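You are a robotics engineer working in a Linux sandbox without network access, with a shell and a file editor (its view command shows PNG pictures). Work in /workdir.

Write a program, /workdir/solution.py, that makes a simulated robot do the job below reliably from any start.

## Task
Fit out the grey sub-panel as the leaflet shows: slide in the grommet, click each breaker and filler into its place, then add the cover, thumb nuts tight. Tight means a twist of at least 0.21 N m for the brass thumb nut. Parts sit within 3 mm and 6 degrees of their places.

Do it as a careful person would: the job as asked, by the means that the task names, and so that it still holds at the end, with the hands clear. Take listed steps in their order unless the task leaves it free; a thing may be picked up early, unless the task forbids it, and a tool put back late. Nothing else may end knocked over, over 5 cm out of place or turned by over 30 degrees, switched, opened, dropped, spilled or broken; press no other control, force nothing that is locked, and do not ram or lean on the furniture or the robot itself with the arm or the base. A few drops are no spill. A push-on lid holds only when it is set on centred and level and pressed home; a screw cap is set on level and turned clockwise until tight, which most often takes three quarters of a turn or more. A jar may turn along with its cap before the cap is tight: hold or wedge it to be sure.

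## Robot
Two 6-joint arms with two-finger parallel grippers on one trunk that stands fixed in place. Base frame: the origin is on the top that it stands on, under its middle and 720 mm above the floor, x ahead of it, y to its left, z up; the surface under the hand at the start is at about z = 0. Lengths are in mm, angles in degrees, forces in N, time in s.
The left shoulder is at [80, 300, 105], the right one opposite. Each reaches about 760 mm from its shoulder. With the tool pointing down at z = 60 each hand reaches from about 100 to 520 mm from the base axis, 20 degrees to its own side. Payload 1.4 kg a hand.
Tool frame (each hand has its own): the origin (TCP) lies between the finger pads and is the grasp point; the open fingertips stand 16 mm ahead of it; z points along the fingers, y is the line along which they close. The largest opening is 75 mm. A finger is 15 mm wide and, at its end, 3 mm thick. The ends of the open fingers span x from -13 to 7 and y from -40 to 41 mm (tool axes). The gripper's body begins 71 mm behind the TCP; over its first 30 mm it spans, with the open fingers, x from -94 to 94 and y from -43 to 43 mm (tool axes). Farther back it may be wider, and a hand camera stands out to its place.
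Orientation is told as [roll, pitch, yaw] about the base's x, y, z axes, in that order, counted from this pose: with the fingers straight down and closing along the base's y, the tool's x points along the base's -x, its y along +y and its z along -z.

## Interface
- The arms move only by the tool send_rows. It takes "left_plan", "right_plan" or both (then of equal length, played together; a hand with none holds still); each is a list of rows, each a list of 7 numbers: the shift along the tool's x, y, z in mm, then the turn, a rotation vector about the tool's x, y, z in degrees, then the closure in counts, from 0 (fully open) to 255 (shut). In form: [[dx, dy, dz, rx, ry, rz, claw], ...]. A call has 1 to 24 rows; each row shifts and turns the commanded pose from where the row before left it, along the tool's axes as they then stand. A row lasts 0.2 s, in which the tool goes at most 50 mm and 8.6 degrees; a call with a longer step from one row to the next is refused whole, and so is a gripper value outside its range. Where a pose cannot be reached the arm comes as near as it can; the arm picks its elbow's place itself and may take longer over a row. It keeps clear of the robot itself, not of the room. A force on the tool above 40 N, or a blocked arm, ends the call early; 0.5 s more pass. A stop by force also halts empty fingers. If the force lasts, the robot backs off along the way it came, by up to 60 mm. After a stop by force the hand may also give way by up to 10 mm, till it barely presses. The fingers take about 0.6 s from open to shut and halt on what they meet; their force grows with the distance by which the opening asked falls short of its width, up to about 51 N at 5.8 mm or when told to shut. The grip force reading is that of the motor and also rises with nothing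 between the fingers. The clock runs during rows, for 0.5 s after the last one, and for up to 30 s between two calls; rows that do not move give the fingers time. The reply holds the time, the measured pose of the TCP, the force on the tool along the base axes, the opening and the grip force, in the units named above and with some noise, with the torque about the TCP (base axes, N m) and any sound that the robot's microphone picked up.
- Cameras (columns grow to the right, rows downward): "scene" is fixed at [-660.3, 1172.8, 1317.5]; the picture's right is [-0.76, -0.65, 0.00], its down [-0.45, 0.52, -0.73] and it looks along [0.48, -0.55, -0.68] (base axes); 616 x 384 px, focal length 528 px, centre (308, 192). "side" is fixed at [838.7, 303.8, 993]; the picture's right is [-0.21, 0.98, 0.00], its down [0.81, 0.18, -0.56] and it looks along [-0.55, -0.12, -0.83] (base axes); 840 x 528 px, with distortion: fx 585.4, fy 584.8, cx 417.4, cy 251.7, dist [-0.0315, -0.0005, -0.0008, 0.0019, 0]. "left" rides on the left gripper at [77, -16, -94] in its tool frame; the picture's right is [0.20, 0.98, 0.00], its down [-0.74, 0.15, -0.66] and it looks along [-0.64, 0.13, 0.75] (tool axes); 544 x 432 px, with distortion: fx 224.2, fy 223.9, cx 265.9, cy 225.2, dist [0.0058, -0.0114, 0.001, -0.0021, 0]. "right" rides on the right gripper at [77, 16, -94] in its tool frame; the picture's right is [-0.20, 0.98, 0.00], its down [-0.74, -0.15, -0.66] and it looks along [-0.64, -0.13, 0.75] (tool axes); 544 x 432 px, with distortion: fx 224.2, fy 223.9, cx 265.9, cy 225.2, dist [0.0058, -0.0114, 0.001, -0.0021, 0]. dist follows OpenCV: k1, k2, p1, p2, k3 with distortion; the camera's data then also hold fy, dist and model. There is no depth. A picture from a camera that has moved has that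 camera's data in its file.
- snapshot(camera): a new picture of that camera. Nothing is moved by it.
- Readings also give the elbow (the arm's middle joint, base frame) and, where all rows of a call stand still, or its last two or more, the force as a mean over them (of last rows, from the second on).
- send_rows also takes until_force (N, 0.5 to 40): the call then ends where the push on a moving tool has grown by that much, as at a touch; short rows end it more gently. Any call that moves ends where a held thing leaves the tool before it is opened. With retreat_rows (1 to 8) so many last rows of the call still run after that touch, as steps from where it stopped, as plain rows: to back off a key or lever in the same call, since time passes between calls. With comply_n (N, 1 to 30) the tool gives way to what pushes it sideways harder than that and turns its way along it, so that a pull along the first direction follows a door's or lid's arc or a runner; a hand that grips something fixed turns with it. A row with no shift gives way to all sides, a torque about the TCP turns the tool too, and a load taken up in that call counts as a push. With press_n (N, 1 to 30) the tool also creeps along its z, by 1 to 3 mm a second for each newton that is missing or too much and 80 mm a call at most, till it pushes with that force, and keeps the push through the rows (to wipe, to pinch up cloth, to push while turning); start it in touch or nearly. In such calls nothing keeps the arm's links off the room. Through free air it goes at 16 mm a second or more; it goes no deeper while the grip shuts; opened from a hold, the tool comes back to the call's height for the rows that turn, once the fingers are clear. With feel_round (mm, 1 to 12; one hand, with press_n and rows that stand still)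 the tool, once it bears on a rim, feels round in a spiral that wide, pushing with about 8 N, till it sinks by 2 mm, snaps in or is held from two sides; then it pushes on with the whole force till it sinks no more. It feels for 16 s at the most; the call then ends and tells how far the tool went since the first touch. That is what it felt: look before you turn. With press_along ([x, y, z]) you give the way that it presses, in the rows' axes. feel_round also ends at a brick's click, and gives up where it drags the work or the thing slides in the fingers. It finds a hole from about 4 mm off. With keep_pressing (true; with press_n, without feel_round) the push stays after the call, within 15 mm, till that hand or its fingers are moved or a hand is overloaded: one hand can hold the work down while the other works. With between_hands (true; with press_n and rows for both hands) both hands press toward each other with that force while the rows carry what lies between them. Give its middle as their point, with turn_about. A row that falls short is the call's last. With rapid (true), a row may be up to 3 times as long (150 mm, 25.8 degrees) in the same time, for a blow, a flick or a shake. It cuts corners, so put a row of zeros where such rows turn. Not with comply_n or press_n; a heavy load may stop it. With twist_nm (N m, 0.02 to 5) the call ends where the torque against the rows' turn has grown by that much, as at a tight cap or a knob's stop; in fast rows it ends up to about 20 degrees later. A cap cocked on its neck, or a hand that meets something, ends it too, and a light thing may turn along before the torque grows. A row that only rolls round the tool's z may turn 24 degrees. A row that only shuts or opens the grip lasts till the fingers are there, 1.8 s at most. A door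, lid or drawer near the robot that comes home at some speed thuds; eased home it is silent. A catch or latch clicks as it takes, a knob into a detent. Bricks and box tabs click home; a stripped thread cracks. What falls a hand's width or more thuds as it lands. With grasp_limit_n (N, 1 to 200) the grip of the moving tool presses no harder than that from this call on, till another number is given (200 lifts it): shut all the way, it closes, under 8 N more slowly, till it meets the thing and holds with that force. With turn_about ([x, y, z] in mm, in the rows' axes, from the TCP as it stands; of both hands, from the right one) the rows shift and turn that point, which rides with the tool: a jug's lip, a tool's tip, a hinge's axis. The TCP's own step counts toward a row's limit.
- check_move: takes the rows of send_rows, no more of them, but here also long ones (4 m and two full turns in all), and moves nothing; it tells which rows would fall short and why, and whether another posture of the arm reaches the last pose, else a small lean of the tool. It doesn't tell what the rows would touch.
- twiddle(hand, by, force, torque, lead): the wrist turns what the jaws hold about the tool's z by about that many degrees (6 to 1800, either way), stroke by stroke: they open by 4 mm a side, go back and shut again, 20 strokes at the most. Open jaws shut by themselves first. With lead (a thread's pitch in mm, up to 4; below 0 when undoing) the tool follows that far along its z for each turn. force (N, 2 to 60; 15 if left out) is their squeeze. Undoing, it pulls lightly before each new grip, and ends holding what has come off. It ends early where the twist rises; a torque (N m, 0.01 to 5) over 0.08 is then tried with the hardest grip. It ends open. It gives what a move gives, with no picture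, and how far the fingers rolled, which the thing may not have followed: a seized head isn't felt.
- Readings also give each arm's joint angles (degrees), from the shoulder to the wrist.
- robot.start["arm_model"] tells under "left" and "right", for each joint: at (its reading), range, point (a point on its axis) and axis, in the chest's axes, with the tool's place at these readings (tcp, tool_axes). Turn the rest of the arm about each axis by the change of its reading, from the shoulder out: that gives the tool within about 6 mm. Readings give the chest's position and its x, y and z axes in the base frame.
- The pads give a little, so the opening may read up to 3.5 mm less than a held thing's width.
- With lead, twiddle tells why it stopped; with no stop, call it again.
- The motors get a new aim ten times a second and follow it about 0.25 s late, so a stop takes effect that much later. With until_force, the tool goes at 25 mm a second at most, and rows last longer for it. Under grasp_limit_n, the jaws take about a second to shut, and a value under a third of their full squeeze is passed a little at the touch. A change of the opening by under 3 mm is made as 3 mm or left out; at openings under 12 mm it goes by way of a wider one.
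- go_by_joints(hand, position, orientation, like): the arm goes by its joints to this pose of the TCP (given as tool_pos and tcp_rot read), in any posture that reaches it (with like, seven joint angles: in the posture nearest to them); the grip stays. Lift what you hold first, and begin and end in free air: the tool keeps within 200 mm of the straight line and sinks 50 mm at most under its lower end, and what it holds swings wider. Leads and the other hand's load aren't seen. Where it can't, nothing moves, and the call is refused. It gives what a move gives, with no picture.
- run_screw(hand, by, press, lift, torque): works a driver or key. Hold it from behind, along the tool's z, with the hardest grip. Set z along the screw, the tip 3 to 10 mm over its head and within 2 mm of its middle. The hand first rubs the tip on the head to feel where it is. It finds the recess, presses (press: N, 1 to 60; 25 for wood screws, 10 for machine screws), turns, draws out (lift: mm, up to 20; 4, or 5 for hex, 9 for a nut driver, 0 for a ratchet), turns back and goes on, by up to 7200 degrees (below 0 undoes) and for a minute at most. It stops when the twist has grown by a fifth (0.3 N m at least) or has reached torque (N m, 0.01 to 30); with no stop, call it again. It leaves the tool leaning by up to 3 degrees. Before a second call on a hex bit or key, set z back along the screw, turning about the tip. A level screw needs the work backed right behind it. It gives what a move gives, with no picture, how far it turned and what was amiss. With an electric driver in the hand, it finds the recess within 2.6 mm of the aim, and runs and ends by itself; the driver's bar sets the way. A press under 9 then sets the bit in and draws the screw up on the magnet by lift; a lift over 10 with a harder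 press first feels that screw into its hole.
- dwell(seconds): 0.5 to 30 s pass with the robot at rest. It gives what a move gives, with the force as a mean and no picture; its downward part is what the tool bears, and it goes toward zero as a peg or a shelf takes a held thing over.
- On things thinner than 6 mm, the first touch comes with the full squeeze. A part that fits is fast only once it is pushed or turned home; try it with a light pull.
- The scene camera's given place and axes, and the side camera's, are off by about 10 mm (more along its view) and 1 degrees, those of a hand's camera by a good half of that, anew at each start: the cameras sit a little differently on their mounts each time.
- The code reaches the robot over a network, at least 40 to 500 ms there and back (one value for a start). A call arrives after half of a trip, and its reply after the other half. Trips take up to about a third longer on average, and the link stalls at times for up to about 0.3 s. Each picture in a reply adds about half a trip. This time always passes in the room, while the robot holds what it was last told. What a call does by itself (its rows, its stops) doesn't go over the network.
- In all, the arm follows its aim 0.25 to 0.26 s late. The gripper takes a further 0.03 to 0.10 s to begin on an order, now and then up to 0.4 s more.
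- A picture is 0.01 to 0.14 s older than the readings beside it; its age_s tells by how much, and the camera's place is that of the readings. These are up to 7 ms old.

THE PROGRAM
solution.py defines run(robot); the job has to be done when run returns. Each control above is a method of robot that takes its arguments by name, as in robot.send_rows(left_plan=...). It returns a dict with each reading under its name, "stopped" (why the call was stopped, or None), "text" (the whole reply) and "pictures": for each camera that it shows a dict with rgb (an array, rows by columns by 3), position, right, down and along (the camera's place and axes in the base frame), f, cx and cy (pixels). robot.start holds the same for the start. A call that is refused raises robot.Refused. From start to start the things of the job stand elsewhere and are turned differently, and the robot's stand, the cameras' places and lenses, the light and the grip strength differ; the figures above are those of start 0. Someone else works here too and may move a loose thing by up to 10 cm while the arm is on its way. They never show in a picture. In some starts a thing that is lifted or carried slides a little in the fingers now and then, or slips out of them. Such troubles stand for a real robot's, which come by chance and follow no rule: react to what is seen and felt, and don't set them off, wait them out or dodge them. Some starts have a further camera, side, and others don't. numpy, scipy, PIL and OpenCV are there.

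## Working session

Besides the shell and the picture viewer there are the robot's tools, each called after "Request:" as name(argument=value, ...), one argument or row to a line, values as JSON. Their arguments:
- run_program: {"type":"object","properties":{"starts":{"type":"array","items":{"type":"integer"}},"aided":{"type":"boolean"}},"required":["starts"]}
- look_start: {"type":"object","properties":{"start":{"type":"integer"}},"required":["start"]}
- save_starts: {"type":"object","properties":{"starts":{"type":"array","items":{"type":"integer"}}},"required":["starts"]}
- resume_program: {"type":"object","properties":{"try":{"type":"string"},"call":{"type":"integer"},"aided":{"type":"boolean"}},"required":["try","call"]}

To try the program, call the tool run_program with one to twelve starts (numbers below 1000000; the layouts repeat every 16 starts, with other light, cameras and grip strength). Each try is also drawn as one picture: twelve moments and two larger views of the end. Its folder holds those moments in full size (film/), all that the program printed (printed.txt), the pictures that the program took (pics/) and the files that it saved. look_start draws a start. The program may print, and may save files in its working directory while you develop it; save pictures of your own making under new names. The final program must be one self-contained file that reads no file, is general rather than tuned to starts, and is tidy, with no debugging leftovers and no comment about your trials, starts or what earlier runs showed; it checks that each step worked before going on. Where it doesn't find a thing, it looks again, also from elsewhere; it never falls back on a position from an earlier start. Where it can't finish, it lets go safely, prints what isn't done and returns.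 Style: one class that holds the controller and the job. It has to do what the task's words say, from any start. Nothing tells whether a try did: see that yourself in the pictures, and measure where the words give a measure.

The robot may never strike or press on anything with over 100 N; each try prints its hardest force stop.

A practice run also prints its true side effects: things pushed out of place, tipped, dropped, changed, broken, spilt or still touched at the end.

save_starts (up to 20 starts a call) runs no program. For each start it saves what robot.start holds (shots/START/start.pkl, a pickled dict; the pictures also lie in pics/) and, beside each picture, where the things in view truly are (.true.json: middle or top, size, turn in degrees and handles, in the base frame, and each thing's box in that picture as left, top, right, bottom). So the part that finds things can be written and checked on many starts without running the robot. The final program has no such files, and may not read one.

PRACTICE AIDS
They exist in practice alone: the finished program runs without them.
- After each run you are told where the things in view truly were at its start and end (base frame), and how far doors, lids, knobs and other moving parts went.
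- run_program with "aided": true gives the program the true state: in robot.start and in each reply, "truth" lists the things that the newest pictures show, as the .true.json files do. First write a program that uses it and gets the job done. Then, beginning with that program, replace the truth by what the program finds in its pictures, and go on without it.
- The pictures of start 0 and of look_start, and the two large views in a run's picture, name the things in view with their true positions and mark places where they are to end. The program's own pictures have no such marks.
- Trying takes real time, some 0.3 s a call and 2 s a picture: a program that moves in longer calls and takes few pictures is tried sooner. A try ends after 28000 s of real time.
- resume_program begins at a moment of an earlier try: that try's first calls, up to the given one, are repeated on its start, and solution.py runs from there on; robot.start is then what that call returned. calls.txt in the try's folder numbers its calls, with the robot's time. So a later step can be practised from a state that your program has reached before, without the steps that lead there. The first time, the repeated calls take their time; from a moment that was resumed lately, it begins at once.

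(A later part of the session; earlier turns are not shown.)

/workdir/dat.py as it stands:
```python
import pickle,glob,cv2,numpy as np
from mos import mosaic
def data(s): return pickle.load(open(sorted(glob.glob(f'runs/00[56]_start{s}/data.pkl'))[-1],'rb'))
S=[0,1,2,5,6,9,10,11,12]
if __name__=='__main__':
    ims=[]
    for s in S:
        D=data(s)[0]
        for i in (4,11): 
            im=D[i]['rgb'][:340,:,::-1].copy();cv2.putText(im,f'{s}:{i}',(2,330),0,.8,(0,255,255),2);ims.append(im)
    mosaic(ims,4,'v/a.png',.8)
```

```bash
cd /workdir; cat src/e_look.py src/f_move.py
```

```text
    def body(self, arm, margin=0):
        """An arm's links and hand as boxes, for the other arm to avoid and for pictures to leave out."""
        links = self.links(arm)
        boxes = [("other", about(42), about(42), (0, 300), links[1]), ("other", (0, 290), about(42), (10, 105), links[2]),
                 ("other", about(48), about(48), (-120, 0), links[3]),
                 ("other", (-94, 107), about(60), (-166, -70), links[6]), ("other", (-65, 7), about(60), (-70, 16), links[6])]
        form = shape(boxes)
        form.half += margin
        return Record(kind="arm", shape=form, pose=np.eye(4))

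    def surroundings(self):
        """The walls, and what lies beyond this work place."""
        middle = self.panel.pose[Y, 3] if self.panel else -280
        wall, end = middle + WALL_BESIDE_PANEL, middle - WALL_BESIDE_PANEL - 30
        boxes = [("other", (720, 900), about(2000), (0, 900)), ("other", (-200, 900), (wall, wall + 200), (0, 900)),
                 ("other", (-2000, -70), about(2000), (-1, 0)), ("other", about(2000), (end - 2000, end), (-1, 0))]
        return [FIXTURES] + [Record(shape=shape([box]), pose=np.eye(4)) for box in boxes]

    def scenery(self, view, skip=()):
        """All that may show in a picture."""
        things = [thing for thing in self.things + [view.arm.load] if thing and thing not in skip]
        return things + [self.body(arm) for arm in self.arms if arm is not view.arm]

    def neighbours(self, view, thing, pose):
        """What may show in front of a thing or behind it."""
        eye = view.camera[:3, 3]
        line = carry(pose, thing.shape.middle[None])[0] - eye
        others = [FIXTURES]
        for other in self.scenery(view, [thing]):
            offset = carry(other.pose, other.shape.middle[None])[0] - eye
            aside = norm(np.cross(offset, line)) / norm(line)
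            if aside < other.shape.radius + 1.5 * thing.shape.radius * max(1, norm(offset) / norm(line)):
                others.append(other)
        return others

    def fit(self, view, thing, start, expected, spread, reach=7):
        """Fit a thing's edges to a picture."""
        fit, others = Record(pose=start), self.neighbours(view, thing, start)
        for reaches in ((reach, 0.6 * reach + 1, 3), (3, 2, 2)):
            edges = seen_edges(view, thing, fit.pose, others)
            if len(edges) < 12:
                return None
            fit = align(view, edges, fit.pose, expected, spread, reaches)
        away = twist_between(expected, fit.pose)
        fit.surprise = away @ np.linalg.solve(spread, away)
        return fit

    def colours_of(self, view, thing, pose):
        """The share of the thing that has the right colours at this pose, and how like each material its cap is."""
        patch = chart(view, pixels_over(view, carry(pose, thing.shape.corners), 700), self.neighbours(view, thing, pose))
        depth, material, _ = cast(view.camera[:3, 3], patch.rays, gather([Record(shape=thing.shape, pose=pose)]))
        shows = depth < patch.depth
        cap = shows & (material == NUMBER.get(thing.kind))
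        match = (patch.likeness[shows, material[shows]].sum() + 1) / (shows.sum() + 2)
        return match, patch.likeness[cap].sum(0) / (cap.sum() + 30)

    def spread_of(self, view, thing):
        slopes = self.sensitivity(view.arm, thing, thing.pose)
        return slopes @ self.covariance @ slopes.T + np.diag(np.repeat(np.maximum(standards(thing).floor, (1, 0.4)) / 2, 3) ** 2)

    def track(self, view, thing):
        """Measure a known thing anew. True: it is there. False: it should show but doesn't. None: can't tell."""
        middle = carry(thing.pose, thing.shape.middle[None])
        distance = norm(middle[0] - view.camera[:3, 3])
        showing = sample(view.clear, pixels_of(view, carry(thing.pose, thing.shape.footprint))).mean()
        needs = standards(thing)
        if showing < (needs.later if thing.sightings else needs.first) or distance > SIGHT + thing.shape.radius:
            return None
        spread = self.spread_of(view, thing)
        doubt = np.sqrt(np.trace(spread[:3, :3])) + np.radians(np.sqrt(np.trace(spread[3:, 3:]))) * thing.shape.radius / 2
        doubt *= view.lens["f"] / distance
        for rough in (False, True) if doubt < 5 or not thing.sightings else (True, True):
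            start = thing.pose
            if rough:
                edges = seen_edges(view, thing, start, [])
                if len(edges) < 20:
                    return None
                start = rough_align(view, edges, start, 4 * spread, (5, 3.5, 2.5, 2), self.random)
            fit = self.fit(view, thing, start, thing.pose, spread)
            if not fit or len(fit.edges) < (100 if thing is self.panel else 30):
                return None
            match, cap = self.colours_of(view, thing, fit.pose)
            if fit.share > needs.share and fit.support > needs.support and match > 0.55 and fit.surprise < 30:
                self.absorb(view, thing, fit, needs.floor)
                self.count_sighting(thing, fit, cap)
                return True
        return False

    @staticmethod
    def count_sighting(thing, fit, cap):
        """A sighting counts if it fixes the thing both ways; the colour of a cap is decided by all of them."""
        thing.misses = 0
        thing.sightings += fit.hold > (1 if thing.shape.radius < 100 else 3)
        thing.votes += cap
        if thing.kind in POLES and not thing.fitted:
            alike = [colour for colour in POLES if POLES[colour] == POLES[thing.kind]]
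            thing.kind = max(alike, key=lambda colour: thing.votes[NUMBER[colour]] + 0.1 * (colour == thing.kind))
            thing.shape = SHAPES[thing.kind]

    def missing(self):
        """The kinds of which fewer are known for sure than there have to be."""
        known = [thing.kind for thing in self.things if thing.fitted or thing.sightings > 1 and not thing.misses]
        known += [arm.load.kind for arm in self.arms if arm.load]
        return [kind for kind in TUMBLES if known.count(kind) < INVENTORY.count(kind)]

    def guesses(self, view, seed, scenery):
        """What could rest where a pixel looks, as rows of gain, kind and pose."""
        for kind, tumbles in TUMBLES.items():
            form = SHAPES[kind]
            spot = on_level(view, seed[None], min(form.middle[Z], 25))[0]
            reach = min(1.6 * form.radius + 10, form.radius + 50) * view.lens["f"] / norm(spot - view.camera[:3, 3])
            window = np.clip([seed - reach, seed + reach], 0, view.clear.shape[::-1])
            patch = chart(view, np.transpose(grid(*np.linspace(*window, 22).T)), scenery)
            telling = patch.likeness[:, NUMBER.get(kind, form.material[0])] - patch.explained
            if (telling > 0.5).sum() > (2 if form.radius < 100 else 25):
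                for tumble in tumbles:
                    pose, gain = best_rest(view, patch, form, resting(kind, tumble), spot[:2], self.random)
                    rays = rays_of(view, seed + 3.0 * np.array([(0, 0), (0, 1), (0, -1), (1, 0), (-1, 0)]))
                    if np.isfinite(cast(view.camera[:3, 3], rays, gather([Record(shape=form, pose=pose)]))[0]).any():
                        yield gain * np.ptp(window, axis=0).prod(), kind, pose

    def discover(self, view):
        """Enter what the picture shows and the map lacks, from the thickest unexplained patch on."""
        height, width = view.clear.shape
        pixels = np.transpose(grid(np.arange(0, width, 4.0), np.arange(0, height, 4.0)))
        untried, changed = np.ones((height // 4, width // 4), np.uint8), True
        for _ in range(12):
            if changed:
                scenery = self.scenery(view, [thing for thing in self.things if thing.misses]) + self.surroundings()
                whole = chart(view, pixels, scenery)
                distance = norm(on_level(view, whole.pixels, 15) - view.camera[:3, 3])
                cells = tuple((whole.pixels // 4).astype(int).T[::-1])
                odd = np.zeros_like(untried)
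                odd[cells] = (whole.explained < 0.35) & (distance < SIGHT + 40)
            thickness = (cv2.distanceTransform(odd, cv2.DIST_L2, 3) * untried)[cells] - 0.5
            thickness *= np.where(thickness > 1, 4 * distance / view.lens["f"], 0)
            if thickness.max() < 5 or not self.missing():
                return
            seed = whole.pixels[thickness.argmax()]
            radius = (1.5 * thickness.max() + 12) * view.lens["f"] / distance[thickness.argmax()] / 4
            cv2.circle(untried, tuple(map(int, seed // 4)), int(radius), 0, -1)
            guesses = sorted(self.guesses(view, seed, scenery), key=lambda guess: -guess[0])
            changed = any(self.admit(view, kind, pose) for gain, kind, pose in guesses[:2] if gain > max(0.85 * guesses[0][0], 0))

    def admit(self, view, kind, pose):
        """Try a guess; if it holds, it takes the place of what it contradicts."""
        if kind not in self.missing():
            return False
        doubted = [thing for thing in self.things if thing.misses]
        self.things = [thing for thing in self.things if not thing.misses]
        slack = 3 + SHAPES[kind].radius / 20
        thing = self.add(view.arm, kind, pose, (slack, slack, 7 if SHAPES[kind].radius < 100 else 3))
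        found = self.track(view, thing) and thing.sightings > 0
        self.things += doubted
        for other in [other for other in self.things if found and other is not thing]:
            if room_around(carry(thing.pose, thing.shape.footprint), 0, [other]).min() < -5:
                if other.misses or other.sightings < 2 and not other.fitted:
                    self.things.remove(other)
                else:
                    found = False
        if found:
            view.found.append(thing)
            alike = [other for other in self.things if other.kind == kind]
            if len(alike) > INVENTORY.count(kind):
                self.things.remove(max(alike, key=lambda other: (not other.fitted, other.misses, -other.sightings)))
        else:
            self.things.remove(thing)
        return found

    def bar_guesses(self, view):
        """Poses of the panel, from patches that could be its copper bus bar."""
        redness = np.minimum(view.colour[..., 1], view.colour[..., 1] - 2 * view.colour[..., 2])
        warm = (redness > 0.045) & (view.colour[..., 0] > 0.3) & (view.clear > 0)
        _, labels, stats, _ = cv2.connectedComponentsWithStats(cv2.erode(warm.astype(np.uint8), np.ones((3, 3))))
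        for label in np.flatnonzero((stats[:, 4] > 120) & (stats[:, 4] < 9000)):
            spots = on_level(view, np.argwhere(labels == label)[:, ::-1], 16)[:, :2]
            centre, sides, angle = cv2.minAreaRect(spots.astype(np.float32))
            if 8 < min(sides) < 26 and 60 < max(sides) < 210:
                yaw = (angle + 90 * (sides[0] > sides[1]) + 90) % 180 - 90
                for slide in {0, *np.round(np.array([-1, 1]) * max(0, 78 - max(sides) / 2) / 15) * 15}:
                    yield shift(*centre) @ turn(Z, yaw) @ shift(y=slide)

    def seek_panel(self, view):
        """Find the panel without trusting the arm's readings."""
        for guess in self.bar_guesses(view):
            panel = self.panel or self.add(view.arm, "panel", guess, (60, 60, 20))
            ray = (guess[:3, 3] - view.camera[:3, 3]) / norm(guess[:3, 3] - view.camera[:3, 3])
            loose = np.diag(np.square([3.0, 3, 3, 4, 4, 3]))
            loose[:3, :3] += 20**2 * np.outer(ray, ray) + 10**2 * np.outer(guess[:3, Y], guess[:3, Y])
            edges = seen_edges(view, panel, guess, [])
            if len(edges) > 300:
                start = rough_align(view, edges, guess, loose, (7, 5, 3.5, 2.5, 2), self.random)
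                fit = self.fit(view, panel, start, panel.pose, self.spread_of(view, panel))
                if fit and fit.share > 0.53 and fit.agrees.sum() > 230 and fit.surprise < 30:
                    self.absorb(view, panel, fit, standards(panel).floor)
                    self.panel = panel
                    return True
            if not self.panel:
                self.things.remove(panel)
        return False

    # Moving.

    def obstacles(self, arm, skip=()):
        """All that the arm has to avoid. The leaflet is taken to be everywhere until it is found."""
        others = [thing for thing in self.things if thing not in skip] + self.surroundings()[:3]
        if not any(thing.kind == "leaflet" and thing.sightings > 1 for thing in self.things):
            others.append(Record(shape=shape([("other", (0, 90), about(2000), (0, 320))]), pose=shift(500) @ turn(Y, 29)))
        return others + [self.body(other, 15) for other in self.arms if arm and other is not arm]

    def clearance(self, arm, joints, width, obstacles, load=None):
        """How far the arm keeps from everything at each of these readings; load is points in the tool's frame."""
        links, spheres = self.links(arm, joints), arm.spheres
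        points = np.concatenate([carry(links[:, link], spheres[spheres[:, 0] == link, 1:4]) for link in (1, 2, 3, 6)], 1)
        points += (spheres[:, 5] * np.reshape(width, (-1, 1)) / 2)[..., None] * links[:, 6, None, :3, Y]
        beside_upper_arm = carry(inverse(links[:, 1]), points[:, spheres[:, 0] == 6])
        beside_upper_arm[..., Z] -= np.clip(beside_upper_arm[..., Z], 0, 264)
        own = (norm(beside_upper_arm) - 50 - spheres[spheres[:, 0] == 6, 4]).min(1)
        radii = spheres[:, 4]
        if load is not None:
            points = np.concatenate([points, carry(links[:, 6], load)], 1)
            radii = np.pad(radii, (0, load.shape[-2]))
        return np.minimum(own, np.minimum(points[..., Z] - radii, room_around(points, radii, obstacles)).min(1))

    def slack(self, arm, joints):
        """How many degrees the nearest joint is from its limit, as read or truly; -1 out of reach."""
        margins = np.minimum(joints - JOINT_LOW + np.minimum(arm.errors[:6], 0), JOINT_HIGH - joints - np.maximum(arm.errors[:6], 0))
        return np.nan_to_num(margins.min(-1), nan=-1)

    def eased(self, arm, tools):
        """Readings for these tool poses, leant outward as little as brings them within reach, and that lean."""
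        outward = tools[..., :2, 3] - (60, arm.side * SHOULDER_Y)
        bearing = shift(*np.moveaxis(tools[..., :3, 3], -1, 0)) @ turn(Z, np.degrees(np.arctan2(outward[..., Y], outward[..., X])))
        joints, leans = np.full(tools.shape[:-2] + (6,), np.nan), np.zeros(tools.shape[:-2])
        for lean in (24, 16, 10, 6, 3, 0):
            trial = self.joints_for(arm, bearing @ turn(Y, -lean) @ inverse(bearing) @ tools)
            good = self.slack(arm, trial) > 0.5
            joints[good], leans[good] = trial[good], lean
        return joints, leans

    def send(self, arm, rows, **options):
        """Send rows of shift and turn, with the arm's present claw; the last reply."""
        for first in range(0, len(rows), 24):
            plan = [[*map(float, row), arm.claw] for row in rows[first:first + 24]]
            reply = self.robot.send_rows(**{arm.name + "_plan": plan}, **options)
            self.read(reply)
            if reply["stopped"]:
                break
        return reply

    def follow(self, arm, way, pace, **options):
        """Go through these readings, from the present ones, at a share of the top speed."""
        tools = [chain(arm.side, arm.joints)[6:]]
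        for start, end in zip([arm.joints] + way, way):
            coarse = chain(arm.side, np.linspace(start, end, 9))[:, 6]
            steps = twist_between(coarse[:-1], coarse[1:])
            count = int(8 * max(norm(steps[:, :3]).max() / 46, norm(steps[:, 3:]).max() / 8) / pace) + 1
            tools.append(chain(arm.side, np.linspace(start, end, count + 1)[1:])[:, 6])
        tools = np.concatenate(tools)
        rows = twist_between(np.eye(4), inverse(tools[:-1]) @ tools[1:])
        return self.send(arm, np.r_[rows, np.zeros((1, 6))], **options)

    def route(self, arm, goal, width):
        """Readings by way of which the arm gets clear to the goal."""
        obstacles, span = self.obstacles(arm), goal - arm.joints
        load = carry(arm.load.grip, arm.load.shape.hull) if arm.load else None
        ends = self.clearance(arm, np.array([arm.joints, goal]), width, obstacles, load)
        for scale in (0, 4, 8, 12, 16, 22, 30, 30, 40, 40, 50, 50):
            detours = self.random.normal(size=(12 if scale else 1, 2, 6)) * 0.4 + self.random.normal(size=(12 if scale else 1, 1, 6))
            detours = scale * (detours * (0.4, 0.7, 0.7, 0.6, 0.5, 0.5) - (0, 0.7, 0.4, 0, 0, 0))
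            vias = np.clip(arm.joints + np.outer((0.1, 0.9), span) + detours, JOINT_LOW + 5, JOINT_HIGH - 5) if scale else [[]]
            for via in vias:
                way = [arm.joints, *via, goal]
                path = np.concatenate([np.linspace(a, b, int(np.abs(b - a).max() / 2.5) + 3) for a, b in zip(way, way[1:])])
                gone = np.r_[0, np.cumsum(norm(np.diff(chain(arm.side, path)[:, 6, :3, 3], axis=0)))]
                wanted = np.minimum(ends[0] - 1.5 + 0.15 * gone, ends[1] - 1.5 + 0.15 * (gone[-1] - gone)).clip(None, self.berth(arm))
                if all((self.clearance(arm, path[part], width, obstacles, load) > wanted[part]).all()
                       for part in (slice(2, None, 5), slice(None))):
                    return way[1:]
        raise RuntimeError(f"no clear way for the {arm.name} arm")

    @staticmethod
    def berth(arm):
        """The distance to keep from things on the way."""
        return 16 if arm.panel_looks > 3 else 35

    def travel(self, arm, goal, width=None):
        """Go through free air to these readings; empty fingers go to the width on the way."""
        if width is not None:
            arm.claw = claw_for(width)
        for pace in (0.9, 0.5, 0.3):
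            reply = self.follow(arm, self.route(arm, goal, max(arm.width, width or 0)), pace)
            self.check_load(arm)
            if not reply["stopped"]:
                return
        raise RuntimeError(f"the {arm.name} arm is held up: {reply['stopped']}")

    def glide(self, arm, tool, pace=0.3, **options):
        """Go straight to a true pose of the tool, leaning only where it is out of reach."""
        start = self.tool(arm)
        twist = twist_between(start, tool)
        shares = np.linspace(0, 1, int(norm(twist[:3]) / 20) + 2)[1:]
        way = self.eased(arm, nudge(start, np.outer(shares, twist)))[0]
        if np.isnan(way).any():
            raise RuntimeError(f"the {arm.name} arm cannot reach")
        return self.follow(arm, list(way), pace, **options)

    def settle(self, arm, tool, tolerance, tries=4):
        """Correct what the soft joints leave of a short move."""
        for _ in range(tries):
            miss = twist_between(self.tool(arm), tool)
            if norm(miss[:3]) + 0.5 * norm(miss[3:]) < tolerance:
                return
            if self.glide(arm, tool)["stopped"]:
                raise RuntimeError(f"the {arm.name} hand has met something")

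    def rest(self, arm, count=2, **options):
        """Rows that stand still."""
        return self.send(arm, np.zeros((count, 6)), **options)

    def set_fingers(self, arm, width, **options):
        arm.claw = claw_for(width)
        return self.rest(arm, 3, **options)

    def park(self, arm):
        """Fold the arm away to its own side."""
        postures = np.array([(arm.side * swing, -20, 18, -12, 0, 0) for swing in (95, 75, 55, 35, 15, 0, -20)], float)
        room = self.clearance(arm, postures, OPEN_WIDTH, self.obstacles(arm))
        posture = postures[room.clip(None, 24).round().argmax()]
        if np.abs(posture - arm.joints).max() > 4:
            self.travel(arm, posture, OPEN_WIDTH)

    def engage(self, arm):
        """Make room for the arm that is to work."""
        self.working = arm
        for other in self.arms:
            if other is not arm:
                self.park(other)
```

```bash
cd /workdir; cat src/g_plan.py src/h_survey.py src/i_handle.py src/j_job.py
```

```text
    # Planning which hand takes a thing how, and where it is set down on the way.

    def station_costs(self, arm, thing, pose, holds, lift, level):
        """The cost of taking or leaving the thing at a pose by each of the grasps; inf where that can't be done.

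        The thing comes or goes by a lift, of which the first part is level."""
        grips = np.array([hold.tool for hold in holds])
        tools, openings = pose @ grips, np.array([hold.opening for hold in holds])
        obstacles = self.obstacles(None, [thing])
        exact = self.joints_for(arm, np.stack([tools, shift(z=level) @ tools]))
        eased, leans = self.eased(arm, np.stack([tools @ shift(z=-BACK_OFF), shift(z=lift) @ tools]))
        slack = self.slack(arm, exact).min(0)
        good = (slack > 1) & np.isfinite(eased).all((0, 2)) & (leans[0] <= 16)
        costs = np.full(len(holds), np.inf)
        if good.any():
            touch, backed, lifted, openings = exact[0, good], eased[0, good], eased[1, good], openings[good]
            widths = np.array([hold.width for hold in holds])[good]
            empty = self.clearance(arm, np.r_[touch, (touch + backed) / 2, backed], np.tile(openings, 3), obstacles)
            shut = self.clearance(arm, np.r_[touch, lifted], np.tile(widths, 2), obstacles)
            room = np.r_[empty, shut].reshape(5, -1).min(0)
            tips = carry(tools[good], np.array([(-7, 0, 16), (6, 0, 16)]))[..., Z].min(1)
            crowding = np.where(room > tips - 1.5, 0.3, 1) * 8 / room.clip(0.1)
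            load = carry(self.links(arm, lifted)[:, 6] @ inverse(grips[good]), thing.shape.hull)
            before = room_around(carry(pose, thing.shape.hull), 0, obstacles).min()
            free = room_around(load, 0, obstacles).min(1) > (2 if level else min(2, before - 2))
            costs[good] = np.where((room > 1.5) & free, crowding + 3 / slack[good] + leans[:, good].sum(0) / 15, np.inf)
        return costs

    def spots(self, thing, count):
        """Random poses in which the thing could rest on the open table."""
        tumbles = [np.eye(4)] + [turn(X, 90)] * (thing.kind in POLES)
        rests = np.array([resting(thing.kind, tumble) for tumble in tumbles])[self.random.integers(len(tumbles), size=4 * count)]
        x, y, yaw = self.random.uniform((110, -450, 0), (480, 500, 360), (4 * count, 3)).T
        poses = shift(x, y + self.panel.pose[Y, 3]) @ turn(Z, yaw) @ rests
        obstacles = self.obstacles(None, [thing])
        outline = carry(poses, thing.shape.footprint)
        outline[..., Z] = 2
        return poses[room_around(outline, 0, obstacles).min(1) > 24][:count]

    def plan(self, thing, goals, lift, level):
        """The first move of the cheapest chain that brings the thing to one of the goals, and the chain's cost."""
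        holds = GRASPS[thing.kind]
        poses = np.r_[thing.pose[None], goals, self.spots(thing, 700)]
        places = np.array([carry(pose, thing.shape.middle[None])[0] for pose in poses])
        is_goal = (np.arange(len(poses)) > 0) & (np.arange(len(poses)) <= len(goals))
        grips = np.array([hold.tool for hold in holds])
        costs = np.full((len(poses), len(self.arms), len(holds)), np.inf)
        possible = (poses[:, None, Z, :3] * grips[:, :3, Z]).sum(-1) < -0.65
        possible[is_goal] &= [hold.fits for hold in holds]
        for a, arm in enumerate(self.arms):
            p, h = np.nonzero(possible & (norm(places[:, :2] - (60, arm.side * SHOULDER_Y)) < 670)[:, None])
            slack = self.slack(arm, self.joints_for(arm, poses[p] @ grips[h]))
            costs[p, a, h] = np.where(slack > 1, 1 + 3 / slack.clip(1), np.inf)
        extra = np.zeros_like(costs) + [hold.cost for hold in holds]
        extra[is_goal] += [hold.tilt / 5 for hold in holds]
        extra[1:] += (norm(places[1:] - places[0]) + norm(places[1:] - places[1]))[:, None, None] / 400
        for a, h in thing.failures:
            extra[0, a, h] += 4
        checked = np.zeros(len(poses), bool)
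        for _ in range(120):
            total, steps = cheapest_chain((costs + extra).reshape(len(poses), -1), is_goal)
            if not np.isfinite(total):
                break
            unchecked = [p for p in [0] + [p for _, p in steps] if not checked[p]]
            if not unchecked:
                (a, h), p = divmod(steps[0][0], len(holds)), steps[0][1]
                return Record(thing=thing, arm=self.arms[a], hold=holds[h], choice=(a, h), pose=poses[p], last=is_goal[p], cost=total)
            p = unchecked[0]
            checked[p] = True
            for a, arm in enumerate(self.arms):
                open_ = np.flatnonzero(np.isfinite(costs[p, a]))
                if len(open_):
                    heights = (lift, level) if is_goal[p] else (LIFT, 0)
                    costs[p, a, open_] = self.station_costs(arm, thing, poses[p], [holds[h] for h in open_], *heights)
        return None

    # Finding the things.

    def look(self, arm):
        """Take a picture and bring all that shows in it up to date; the view tells what was found again."""
        view = self.view_of(arm, self.robot.snapshot(camera=arm.name)["pictures"][arm.name])
        view.panel_found = arm.panel_looks >= 2 and self.track(view, self.panel)
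        if not view.panel_found and view.panel_found is not None and not arm.load:
            view.panel_found = self.seek_panel(view)
        arm.panel_looks += bool(view.panel_found)
        view.found = []
        if arm.panel_looks >= 3:
            self.review(view)
        return view

    def review(self, view):
        """Measure the known things, drop those that are gone, and enter new ones."""
        for thing in sorted(self.things, key=lambda thing: norm(thing.pose[:3, 3] - view.camera[:3, 3])):
            found = None if thing is self.panel else self.track(view, thing)
            if found:
                view.found.append(thing)
            elif found is False and not thing.fitted:
                thing.misses += 1
                if thing.misses > min(thing.sightings, 3) or self.colours_of(view, thing, thing.pose)[0] < 0.4:
                    self.things.remove(thing)
        if self.missing():
            self.discover(view)

    def lookouts(self, arm):
        """Clear postures from which the camera looks at the table."""
        postures = self.random.uniform((-120, -25, -62, -32, -40, -104), (120, 60, 40, -11, 40, 104), (9000, 6))
        height = self.links(arm, postures)[:, 6, Z, 3]
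        postures = postures[(height > 125) & (height < 230)]
        return postures[self.clearance(arm, postures, OPEN_WIDTH, self.obstacles(arm)) > self.berth(arm) + 3]

    def in_sight(self, arm, joints, points, farthest, steepest):
        """Which of the points the camera has in view at each of the readings, near enough and from high enough."""
        cameras = self.links(arm, joints)[:, 6] @ self.mount(arm)
        local = carry(inverse(cameras), points)
        clear = cv2.erode(hand_mask(arm.lens, arm.side, OPEN_WIDTH, self.mount(arm)), np.ones((25, 25)))
        shows = (sample(clear, project(arm.lens, local)) > 0.5) & (local[..., Z] > 50)
        return shows & (norm(local) < farthest) & (cameras[:, None, Z, 3] - points[:, Z] > steepest * norm(local))

    def visit(self, arm, posture):
        """Look from a posture, if there is a way to it."""
        try:
            self.travel(arm, posture, OPEN_WIDTH)
        except RuntimeError:
            return None
        return self.look(arm)

    def find_panel(self):
        """Search the strip ahead of the robot with both cameras."""
        for arm in self.arms:
            self.look(arm)
        x, y = grid(np.arange(200, 401, 50.0), np.arange(-500, 501, 50.0))
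        cells, wanted = np.c_[x, y, 0 * x + 15], np.ones(len(x))
        for arm in [arm for arm in self.arms for _ in range(3)] * 4:
            if self.panel:
                return
            postures = self.lookouts(arm)
            postures = postures[np.abs(postures[:, 0] + 25 * arm.side) < 45]
            seen = self.in_sight(arm, postures, cells, 430, 0.55)
            best = (seen @ wanted / (1 + np.abs(postures - arm.joints).max(1) / 100)).argmax()
            wanted[seen[best]] *= 0.3
            self.visit(arm, postures[best])
        if not self.panel:
            raise RuntimeError("the panel is not found")

    def calibrate(self, arm):
        """Learn an arm's errors by looking at the panel from very different postures."""
        self.engage(arm)
        x, y = grid(np.linspace(-100, 100, 5), np.linspace(-120, 120, 5))
        visited = [arm.joints]
        while arm.panel_looks < 7 and len(visited) < 16:
            postures = self.lookouts(arm)
            share = self.in_sight(arm, postures, carry(self.panel.pose, np.c_[x, y, 0 * x + 20]), 470, 0.5).mean(1)
            postures = postures[share >= (0.7 if arm.panel_looks > 2 else 0.85) * share.max()]
            visited.append(postures[norm((postures[:, None] - visited) * (2, 2, 2, 3, 2, 0.7)).min(1).argmax()])
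            self.visit(arm, visited[-1])
        if arm.panel_looks < 3:
            raise RuntimeError(f"the {arm.name} camera does not find the panel")

    def seek(self, near=None, looks=30):
        """Look round, first near a point, until nothing is missing."""
        x, y = grid(np.arange(-20, 601, 40.0), np.arange(-600, 661, 40.0) + self.panel.pose[Y, 3])
        cells = np.c_[x, y, 0 * x + 15]
        wanted = np.ones(len(cells)) if near is None else 0.01 + np.exp(-(norm(cells[:, :2] - near[:2]) / 130) ** 2)
        for _ in range(looks):
            missing = self.missing()
            if not missing:
                return
            unsure = [thing for thing in self.things if thing.kind in missing and (thing.misses or thing.sightings < 2)]
            spots = np.concatenate([cells] + [carry(thing.pose, thing.shape.landmarks) for thing in unsure])
            weights = np.r_[wanted, np.full(len(spots) - len(cells), wanted.sum() / 100)]
            choices = []
            for arm in self.arms:
                postures = self.lookouts(arm)
                seen = self.in_sight(arm, postures, spots, SIGHT, 0.55)
                moves = np.abs(postures - arm.joints).max(1)
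                merits = seen @ weights * (moves > 15) / (200 + moves + 100 * (arm is not self.working))
                choices.append((merits.max(), arm, postures[merits.argmax()], seen[merits.argmax(), :len(cells)]))
            _, arm, posture, seen = max(choices, key=lambda choice: choice[0])
            self.engage(arm)
            view = self.visit(arm, posture)
            wanted[seen] *= 0.7
            if view:
                eye = view.camera[:3, 3]
                wanted[seen] *= np.where(cast(eye, cells[seen] - eye, gather(self.scenery(view)))[0] > 1, 0.3, 1)

    # Taking and leaving things.

    def check_load(self, arm):
        """Raise if what the hand held is gone."""
        if arm.load and arm.width < arm.load.width - 7:
            kind, arm.load = arm.load.kind, None
            raise RuntimeError(f"the {kind} has slipped out of the fingers")

    def measure_load(self, view):
        """Measure how the held thing lies in the fingers. It is trusted to lie as it did unless it has clearly slid."""
        arm, thing = view.arm, view.arm.load
        tool = self.tool(arm)
        lever = np.eye(6)
        lever[:3, 3:] = np.radians(np.cross(np.eye(3), thing.grip[:3, 3])).T
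        lever = np.kron(np.eye(2), tool[:3, :3]) @ lever
        firm, loose = (lever @ np.diag(np.square((slide, 0.4, slide, 0.4, swing, 0.4))) @ lever.T
                       for slide, swing in ((0.15, 0.1), (5, 8)))
        fit, edges = self.fit(view, thing, thing.pose, thing.pose, firm, 3), seen_edges(view, thing, thing.pose, [])
        if not fit:
            return False
        for start in (thing.pose, rough_align(view, edges, thing.pose, loose, (5, 3.5, 2.5, 2), self.random)):
            slid = self.fit(view, thing, start, thing.pose, loose)
            if slid and slid.share > fit.share + 0.12:
                fit = slid
        if fit.share > 0.45:
            thing.pose, thing.grip = fit.pose, inverse(tool) @ fit.pose
        return fit.share > 0.45

    def take(self, move):
        """Grip a thing, after a last look at it, and lift it."""
        arm, thing, hold = move.arm, move.thing, move.hold
        self.engage(arm)
        self.travel(arm, self.eased(arm, thing.pose @ hold.tool @ shift(z=-BACK_OFF))[0], hold.opening)
        if thing not in self.look(arm).found:
            raise RuntimeError(f"the {thing.kind} is not where it was")
        self.glide(arm, thing.pose @ hold.tool @ shift(z=-BACK_OFF + 8))
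        if self.glide(arm, thing.pose @ hold.tool @ shift(z=-3), until_force=25)["stopped"]:
            raise RuntimeError(f"the fingers have met something at the {thing.kind}")
        self.look(arm)
        self.settle(arm, thing.pose @ hold.tool, 1.2, 3)
        self.set_fingers(arm, 0)
        if not -5 < arm.width - hold.width < 2.5:
            raise RuntimeError(f"the fingers do not hold the {thing.kind} as they should")
        thing.width, thing.grip = arm.width, centred(inverse(self.tool(arm)) @ thing.pose, inverse(hold.tool))
        self.things.remove(thing)
        arm.load = thing
        self.glide(arm, shift(z=LIFT) @ self.tool(arm))
        self.check_load(arm)

    def tool_for(self, arm, pose):
        """The tool's pose that brings its load to this one."""
        return pose @ inverse(arm.load.grip)

    def bring(self, arm, pose, lift):
        """Carry the load to a place above a pose, and look how it lies in the fingers there."""
        self.travel(arm, self.eased(arm, shift(z=lift) @ self.tool_for(arm, pose))[0])
        self.measure_load(self.look(arm))

    def press(self, arm, force, count=3, slide=(0, 0, 0), **options):
        """Push straight down for some rows, sliding meanwhile by a step in the base frame."""
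        axes = self.tool(arm)[:3, :3]
        rows = np.tile(np.r_[slide @ axes / count, 0, 0, 0], (count, 1))
        return self.send(arm, rows, press_n=force, press_along=[*map(float, -axes[Z])], **options)

    def let_go(self, arm, opening):
        """Open the fingers and draw them back."""
        self.set_fingers(arm, opening)
        arm.load = None
        self.glide(arm, self.tool(arm) @ shift(z=-BACK_OFF))

    def set_down(self, move):
        """Leave the load on the table, and find it there again."""
        arm, kind = move.arm, move.thing.kind
        self.bring(arm, move.pose, LIFT)
        self.glide(arm, shift(z=7) @ self.tool_for(arm, move.pose))
        self.settle(arm, shift(z=3) @ self.tool_for(arm, move.pose), 2, 2)
        self.press(arm, 3)
        x, y, _, _, _, yaw = twist_between(move.pose, arm.load.pose)
        thing = self.add(arm, kind, nudge(move.pose, (x, y, 0, 0, 0, yaw)), (3, 3, 3))
        self.let_go(arm, move.hold.opening)
        self.look(arm)
        return thing

    # The job.

    def goal(self, place, thing=None):
        """The pose of a place; a held thing gets the nearer of the turns in which it fits."""
        poses = self.panel.pose @ place.pose @ turn(Z, np.arange(0, 360, 180.0))
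        if thing is None:
            return poses
        if thing.kind == "nut":
            return nudge(poses[0], (0, 0, 0, 0, 0, twist_between(poses[0], thing.pose)[5]))
        return max(poses, key=lambda pose: pose[:3, X] @ thing.pose[:3, X])

    def offset(self, arm, place):
        """How far the load is from its place."""
        return twist_between(self.goal(place, arm.load), arm.load.pose)

    def wiggle(self, arm, place):
        """Rub the load to and fro over its place, lightly, till it drops in."""
        start, sent = self.tool(arm), np.zeros(3)
        for x, y in ((0, 3), (0, -3), (3, 0), (-3, 0), (2, 5), (2, -5), (-2, -5), (-2, 5)):
            if self.offset(arm, place)[Z] < place.entered:
                break
            step = self.panel.pose[:3, :3] @ (x, y, 0) - sent
            sent += step
            self.press(arm, 4, int(norm(step) / 1.2) + 1, slide=step)
        if sent.any():
            self.press(arm, 4, 3, slide=(self.tool(arm)[:3, 3] - start[:3, 3] - sent) * (1, 1, 0))

    def enter(self, arm, place, goal):
        """Bring the load over its place, let it down till it is in, and push it home."""
        aside = shift(*self.panel.pose[:3, Y] * place.aside)
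        self.bring(arm, aside @ goal, place.lift)
        for _ in range(4):
            self.glide(arm, aside @ shift(z=place.level + 3) @ self.tool_for(arm, self.goal(place, arm.load)))
            self.measure_load(self.look(arm))
            self.settle(arm, shift(z=place.level) @ self.tool_for(arm, self.goal(place, arm.load)), 1.0, 6)
            self.press(arm, 4, 3 + int(place.level / 3.5))
            self.wiggle(arm, place)
            self.check_load(arm)
            if place.kind in POLES:
                for force in (12, 30, 30):
                    if "snap" in self.press(arm, force, 6)["text"]:
                        return
                self.press(arm, 2, 5)
            elif self.offset(arm, place)[Z] < place.entered:
                return
        raise RuntimeError(f"the {place.kind} does not go in")

    def fit_part(self, place):
        for _ in range(5):
            moves = [self.plan(thing, self.goal(place), place.lift, place.level)
                     for thing in self.things if thing.kind == place.kind and not thing.fitted]
            move = min(filter(None, moves), key=lambda move: move.cost)
            arm = move.arm
            self.take(move)
            if move.last:
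                break
            self.set_down(move)
        self.enter(arm, place, move.pose)
        self.finish(arm, place, move)

    def finish(self, arm, place, move):
        if place.kind == "nut":
            for _ in range(2):
                reply = self.robot.twiddle(hand=arm.name, by=1800, force=15, torque=0.3, lead=1.0)
                self.read(reply)
        elif place.kind not in POLES:
            self.press(arm, 10, 5)
        self.press(arm, 2, 4)
        thing = self.add(arm, place.kind, self.goal(place, arm.load), (1.5, 1.5, 1.5))
        thing.fitted = True
        self.let_go(arm, move.hold.width + 10)
        self.look(arm)
```

```bash
cd /workdir; cat devbase.py x1.py x2.py dev.py ovs.py
```

```text
# ---- development only
import pickle,time,os,base64,zlib,traceback
np.set_printoptions(precision=2,suppress=True,linewidth=200)
KIND={'blue':'blue','yellow':'yellow','red':'red','green':'green','white':'white','black':'grommet','grey':'cover','brass':'nut','leaflet':'leaflet'}
def truth_pose(t):
    k=KIND.get(t['name'].split()[0])
    if not k: return None,None
    x,y,z=t['centre'];a=t['yaw']
    if k in POLES and t['tilt']>45: T=shift(x,y,POLES[k]*PITCH/2-.4)@turn(Z,a+180*(k=='white'))@turn(Y,90)@turn(Z,90)@shift(z=-SHAPES[k].middle[2])
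    elif k=='leaflet': T=shift(x,y)@turn(Z,a+90)@shift(-96.5)
    else: T=shift(x,y)@turn(Z,a+90*(k in('cover','grommet')))
    return k,T
LOG=open('log.txt','w')
def log(*a): print(*a,file=LOG,flush=True)
class Spy:
    def __init__(s,r,n=0): s.r=r;s.n=n;s.start=r.start;s.last=None;s.truth=None
    def __getattr__(s,name):
        f=getattr(s.r,name)
        def g(**k):
            s.n+=1;rep=f(**k);s.last=rep
            if rep.get('truth'): s.truth=rep['truth']
            if name!='snapshot':
                h='left' if 'left_plan' in k or k.get('hand')=='left' else 'right';o={a:b for a,b in k.items() if 'plan' not in a and a!='press_along'}
                extra=[l for l in rep['text'].split('\n') if not l.startswith(('left','right','time_s','chest','truth'))]
                log('  #%d %s %s %s %s t%.0f F%s M%s w%.1f'%(s.n,name[:4],h[0],len(k.get(h+'_plan',[])),o or '',rep['time_s'],rep[h+'_contact_force'],rep[h+'_moment'],rep[h+'_grip_width']),' '.join(extra)[:400])
            return rep
        return g
def pose6(T): return np.r_[T[:3,3],Rotation.from_matrix(T[:3,:3]).as_euler('xyz',degrees=True)].round(1)
class Dev(PanelFitter):
    marks=[]
    def checkpoint(s,name):
        d={k:v for k,v in s.__dict__.items() if k not in('robot','marks','lastview','pre')}
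        os.makedirs('ck',exist_ok=True);pickle.dump(d,open('ck/%d.pkl'%s.robot.n,'wb'));log('CK',s.robot.n,name,'cpu %.0f'%time.process_time())
    def fit(s,view,thing,*a,**k):
        f=super().fit(view,thing,*a,**k)
        if f:
            view.__dict__.setdefault('dots',{})[thing.number]=(edge_pixels(view,f.edges,f.pose)[1],f.agrees,thing.kind,f.share,f.surprise,twist_between(thing.pose,f.pose))
        return f
    def dump(s,view):
        im=cv2.resize((255*np.clip(view.rgb[:340,:,::-1],0,1)**.8).astype(np.uint8),None,fx=1.5,fy=1.5,interpolation=cv2.INTER_CUBIC)
        for u,ok,*_ in getattr(view,'dots',{}).values():
            for p,w in zip(u,ok): cv2.circle(im,tuple((((p+.5)*1.5-.5)*16).astype(int).tolist()),12,(0,255,0) if w else (0,0,255),-1,cv2.LINE_AA,4)
        cv2.putText(im,str(s.robot.n),(2,im.shape[0]-6),0,.8,(0,255,255),2);os.makedirs('ov',exist_ok=True);cv2.imwrite('ov/%d.jpg'%s.robot.n,im)
    def look(s,arm,*a,**k):
        s.checkpoint_look(arm)
        v=super().look(arm,*a,**k);s.dump(v);s.lastview=v;open('lk/%d.pkl'%s.robot.n,'wb').write(zlib.compress(pickle.dumps((s.pre,arm.name,v.lens,s.robot.last.get('truth'))),1))
        log('  #%d look %s p%s'%(s.robot.n,arm.name[0],v.panel_found),' '.join('%s%d:%.2f/%.1f'%(k[:3],n,sh,norm(w[:3]))+'!'*(n not in [t.number for t in v.found] and k!='panel') for n,(u,ok,k,sh,su,w) in getattr(v,'dots',{}).items()))
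        return v
    def checkpoint_look(s,arm):
        os.makedirs('lk',exist_ok=True);s.pre=pickle.dumps({k:v for k,v in s.__dict__.items() if k not in('robot','marks','lastview','pre')})
    def measure_load(s,view):
        g=view.arm.load.grip;r=super().measure_load(view);d=getattr(view,'dots',{}).get(view.arm.load.number)
        log('     load',r,'%.2f'%(view.arm.load and s.fit(view,view.arm.load,view.arm.load.pose,view.arm.load.pose,np.eye(6)*1e-4,3) or Record(share=0)).share,d and round(d[3],2),d and d[5],twist_between(g,view.arm.load.grip));s.dump(view);return r
    def take(s,m):
        s.checkpoint('take %s%d %s tilt %d w %d at %s -> %s last %s cost %.0f'%(m.thing.kind,m.thing.number,m.arm.name,m.hold.tilt,m.hold.width,pose6(m.thing.pose),pose6(m.pose),m.last,m.cost));return super().take(m)
    def glide(s,arm,tool,*a,**k):
        r=super().glide(arm,tool,*a,**k);log('     miss',twist_between(tool,s.tool(arm)));return r
    def census(s):
        T=s.robot.start['truth'];T=T['things'] if isinstance(T,dict) else T;out=[]
        for t in s.things:
            c=carry(t.pose,t.shape.middle[None])[0];d=min([norm(np.array(u['centre'])-c) for u in T if KIND.get(u['name'].split()[0])==t.kind]+[999])
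            out.append('%s%d/%d:%.0f'%(t.kind[:3],t.sightings,t.misses,d))
        return ' '.join(sorted(out))
    def seed(s):
        T=s.robot.start['truth'];T=T['things'] if isinstance(T,dict) else T;seen=set()
        for t in T:
            k,P=truth_pose(t)
            if k and tuple(t['centre']) not in seen and t['centre'][1]>s.panel.pose[1,3]-700: seen.add(tuple(t['centre']));s.add(s.arms[int(P[1,3]>0)],k,P,(8,8,2))
def begin(robot,state=None,n=0):
    if state is None: return Dev(Spy(robot))
    J=Dev.__new__(Dev);J.__dict__.update(pickle.loads(zlib.decompress(base64.b64decode(state))));J.robot=Spy(robot,n);return J
def _wrap(name):
    f=getattr(PanelFitter,name)
    def g(s,arm,*a,**k):
        r=f(s,arm,*a,**k)
        if arm.load and getattr(s,'place',None) and abs(s.offset(arm,s.place)[:2]).max()<20: log('     == '+name,s.offset(arm,s.place))
        return r
    setattr(Dev,name,g)
for _n in('settle','press'): _wrap(_n)
def _enter(s,arm,place,goal): s.goal_now=goal;s.checkpoint('enter %s cam %.0f'%(place.kind,(goal@inverse(arm.load.grip))[1,0]));return PanelFitter.enter(s,arm,place,goal)
Dev.enter=_enter
def run(robot):
    J=begin(robot,STATE,CALL)
    try:
        if not STATE:
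            J.find_panel()
            for arm in J.arms: J.calibrate(arm)
            J.seed();log(J.panel.pose[:2,3],J.trunk_errors,J.arms[0].errors[:6],J.arms[1].errors[:6]);J.done=0
        y=J.panel.pose[1,3]
        for J.place in (PLACES[11:] if 100<y<200 or y>300 else PLACES[1:4]):
            J.checkpoint('part %d'%J.done)
            for k in range(3):
                try: J.fit_part(J.place);break
                except RuntimeError as e:
                    log('ERR',e)
                    if any(a.load for a in J.arms): raise
            J.done+=1
    except Exception: log(traceback.format_exc());print('failed',J.done)
def run(robot):
    J=begin(robot,STATE,CALL)
    try:
        J.find_panel()
        for arm in J.arms: J.calibrate(arm)
        n=J.robot.n;J.seek();J.checkpoint('surveyed')
        print(n,J.robot.n,J.missing(),len(J.things),[a.panel_looks for a in J.arms],'cpu %.0f'%time.process_time());log(J.census())
    except Exception: log(traceback.format_exc());print('failed')
import glob,pickle,time,sys
from dat import *
exec(''.join(open(f).read() for f in sorted(glob.glob('src/[a-y]_*.py'))))
np.set_printoptions(precision=2,suppress=True,linewidth=200)
def fake(D):
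    st=dict(D[0]['read']);st['pictures']={'left':D[0],'right':D[1]};return Record(start=st)
def drawfit(view,fits,s=1.0,text='',rows=350):
    im=cv2.resize((255*np.clip(view.rgb[:,:,::-1],0,1)**.8).astype(np.uint8),None,fx=s,fy=s,interpolation=cv2.INTER_CUBIC)
    for u,ok in fits:
        for p,w in zip(u,ok): cv2.circle(im,tuple((((p+.5)*s-.5)*16).astype(int).tolist()),12,(0,255,0) if w else (0,0,255),-1,cv2.LINE_AA,4)
    im=im[:int(rows*s)].copy();cv2.putText(im,text,(2,im.shape[0]-6),0,.6,(0,255,255),2);return im
def dots(view,fit): return edge_pixels(view,fit.edges,fit.pose)[1],fit.agrees
from truth import truth
KIND={'blue':'blue','yellow':'yellow','red':'red','green':'green','white':'white','black':'grommet','grey':'cover','brass':'nut','leaflet':'leaflet'}
def true_things(s):
    out=[]
    for t in truth(s%16):
        k=KIND.get(t['name'].split()[0])
        if not k: continue
        x,y,z=t['centre'];a=t['yaw']
        if k in POLES and t['tilt']>45: T=shift(x,y,POLES[k]*PITCH/2-.4)@turn(Z,a+180*(k=='white'))@turn(Y,90)@turn(Z,90)@shift(z=-SHAPES[k].middle[2])
        elif k=='leaflet': T=shift(x,y)@turn(Z,a+90)@shift(-96.5)
        else: T=shift(x,y)@turn(Z,a+90*(k in('cover','grommet')))
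        out.append((k,T))
    return out
def calibrate(s,verbose=False):
    D=data(s)[0];J=PanelFitter(fake(D));out=[];ab=J.absorb
    def absorb(view,thing,fit,floor):
        if thing and thing.kind=='panel':
            w=twist_between(thing.pose,fit.pose);out.append('%s%.1f/%.1f'%(view.arm.name[0],norm(w[:3]),norm(w[3:])))
        ab(view,thing,fit,floor)
    J.absorb=absorb
    for i,d in enumerate(D):
        J.read(d['read']);arm=J.arms[d['hand']=='left'];v=J.view_of(arm,d)
        ok=arm.panel_looks>=2 and J.track(v,J.panel) or J.seek_panel(v)
        arm.panel_looks+=ok
    J.absorb=ab
    if verbose: print(s,' '.join(out));print('  ',J.panel.pose[:2,3],J.arms[0].errors[:6],J.arms[1].errors[:6],np.sqrt(np.diag(J.covariance))[:6])
    return J,D
import zlib
def looks(run): return sorted(int(f.split('/')[-1][:-4]) for f in glob.glob(f'runs/{run}/lk/*.pkl'))
def state(run,n,kind='ck'):
    J=PanelFitter.__new__(PanelFitter);J.__dict__.update(pickle.load(open(f'runs/{run}/ck/{n}.pkl','rb')));return refresh(J)
def refresh(J):
    for t in J.things+[a.load for a in J.arms if a.load]: t.shape=SHAPES[t.kind]
    return J
def prelook(run,n):
    pre,name,pic,tr=pickle.loads(zlib.decompress(open(f'runs/{run}/lk/{n}.pkl','rb').read()));J=PanelFitter.__new__(PanelFitter);J.__dict__.update(pickle.loads(pre))
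    J.robot=Record(snapshot=lambda camera:{'pictures':{name:pic}});return refresh(J),J.arms[name=='left'],pic
def crop(v,c,text='',z=3,h=100,fits=()):
    im=drawfit(v,fits,z,rows=432);im=cv2.copyMakeBorder(im,h,h,h,h,0);c=(np.array(c)*z).astype(int).clip(0,(544*z,432*z))+h;im=im[c[1]-h:c[1]+h,c[0]-h:c[0]+h].copy()
    for i,t in enumerate(text.split('\n')): cv2.putText(im,t,(2,12+13*i),0,.42,(0,255,255))
    return im
import sys,cv2,glob
from mos import mosaic
run=sys.argv[1];cols=int(sys.argv[2]);sc=float(sys.argv[3]);box=[int(v) for v in sys.argv[4].split(',')] if ',' in sys.argv[4] else None
ims=[]
for n in sys.argv[5 if box else 4:]:
    im=cv2.imread(f'runs/{run}/ov/{n}.jpg')
    if box: im=im[box[1]:box[3],box[0]:box[2]].copy();cv2.putText(im,n,(2,im.shape[0]-6),0,.6,(0,255,255),2)
    ims.append(im)
mosaic(ims,cols,'v/a.png',sc)
```

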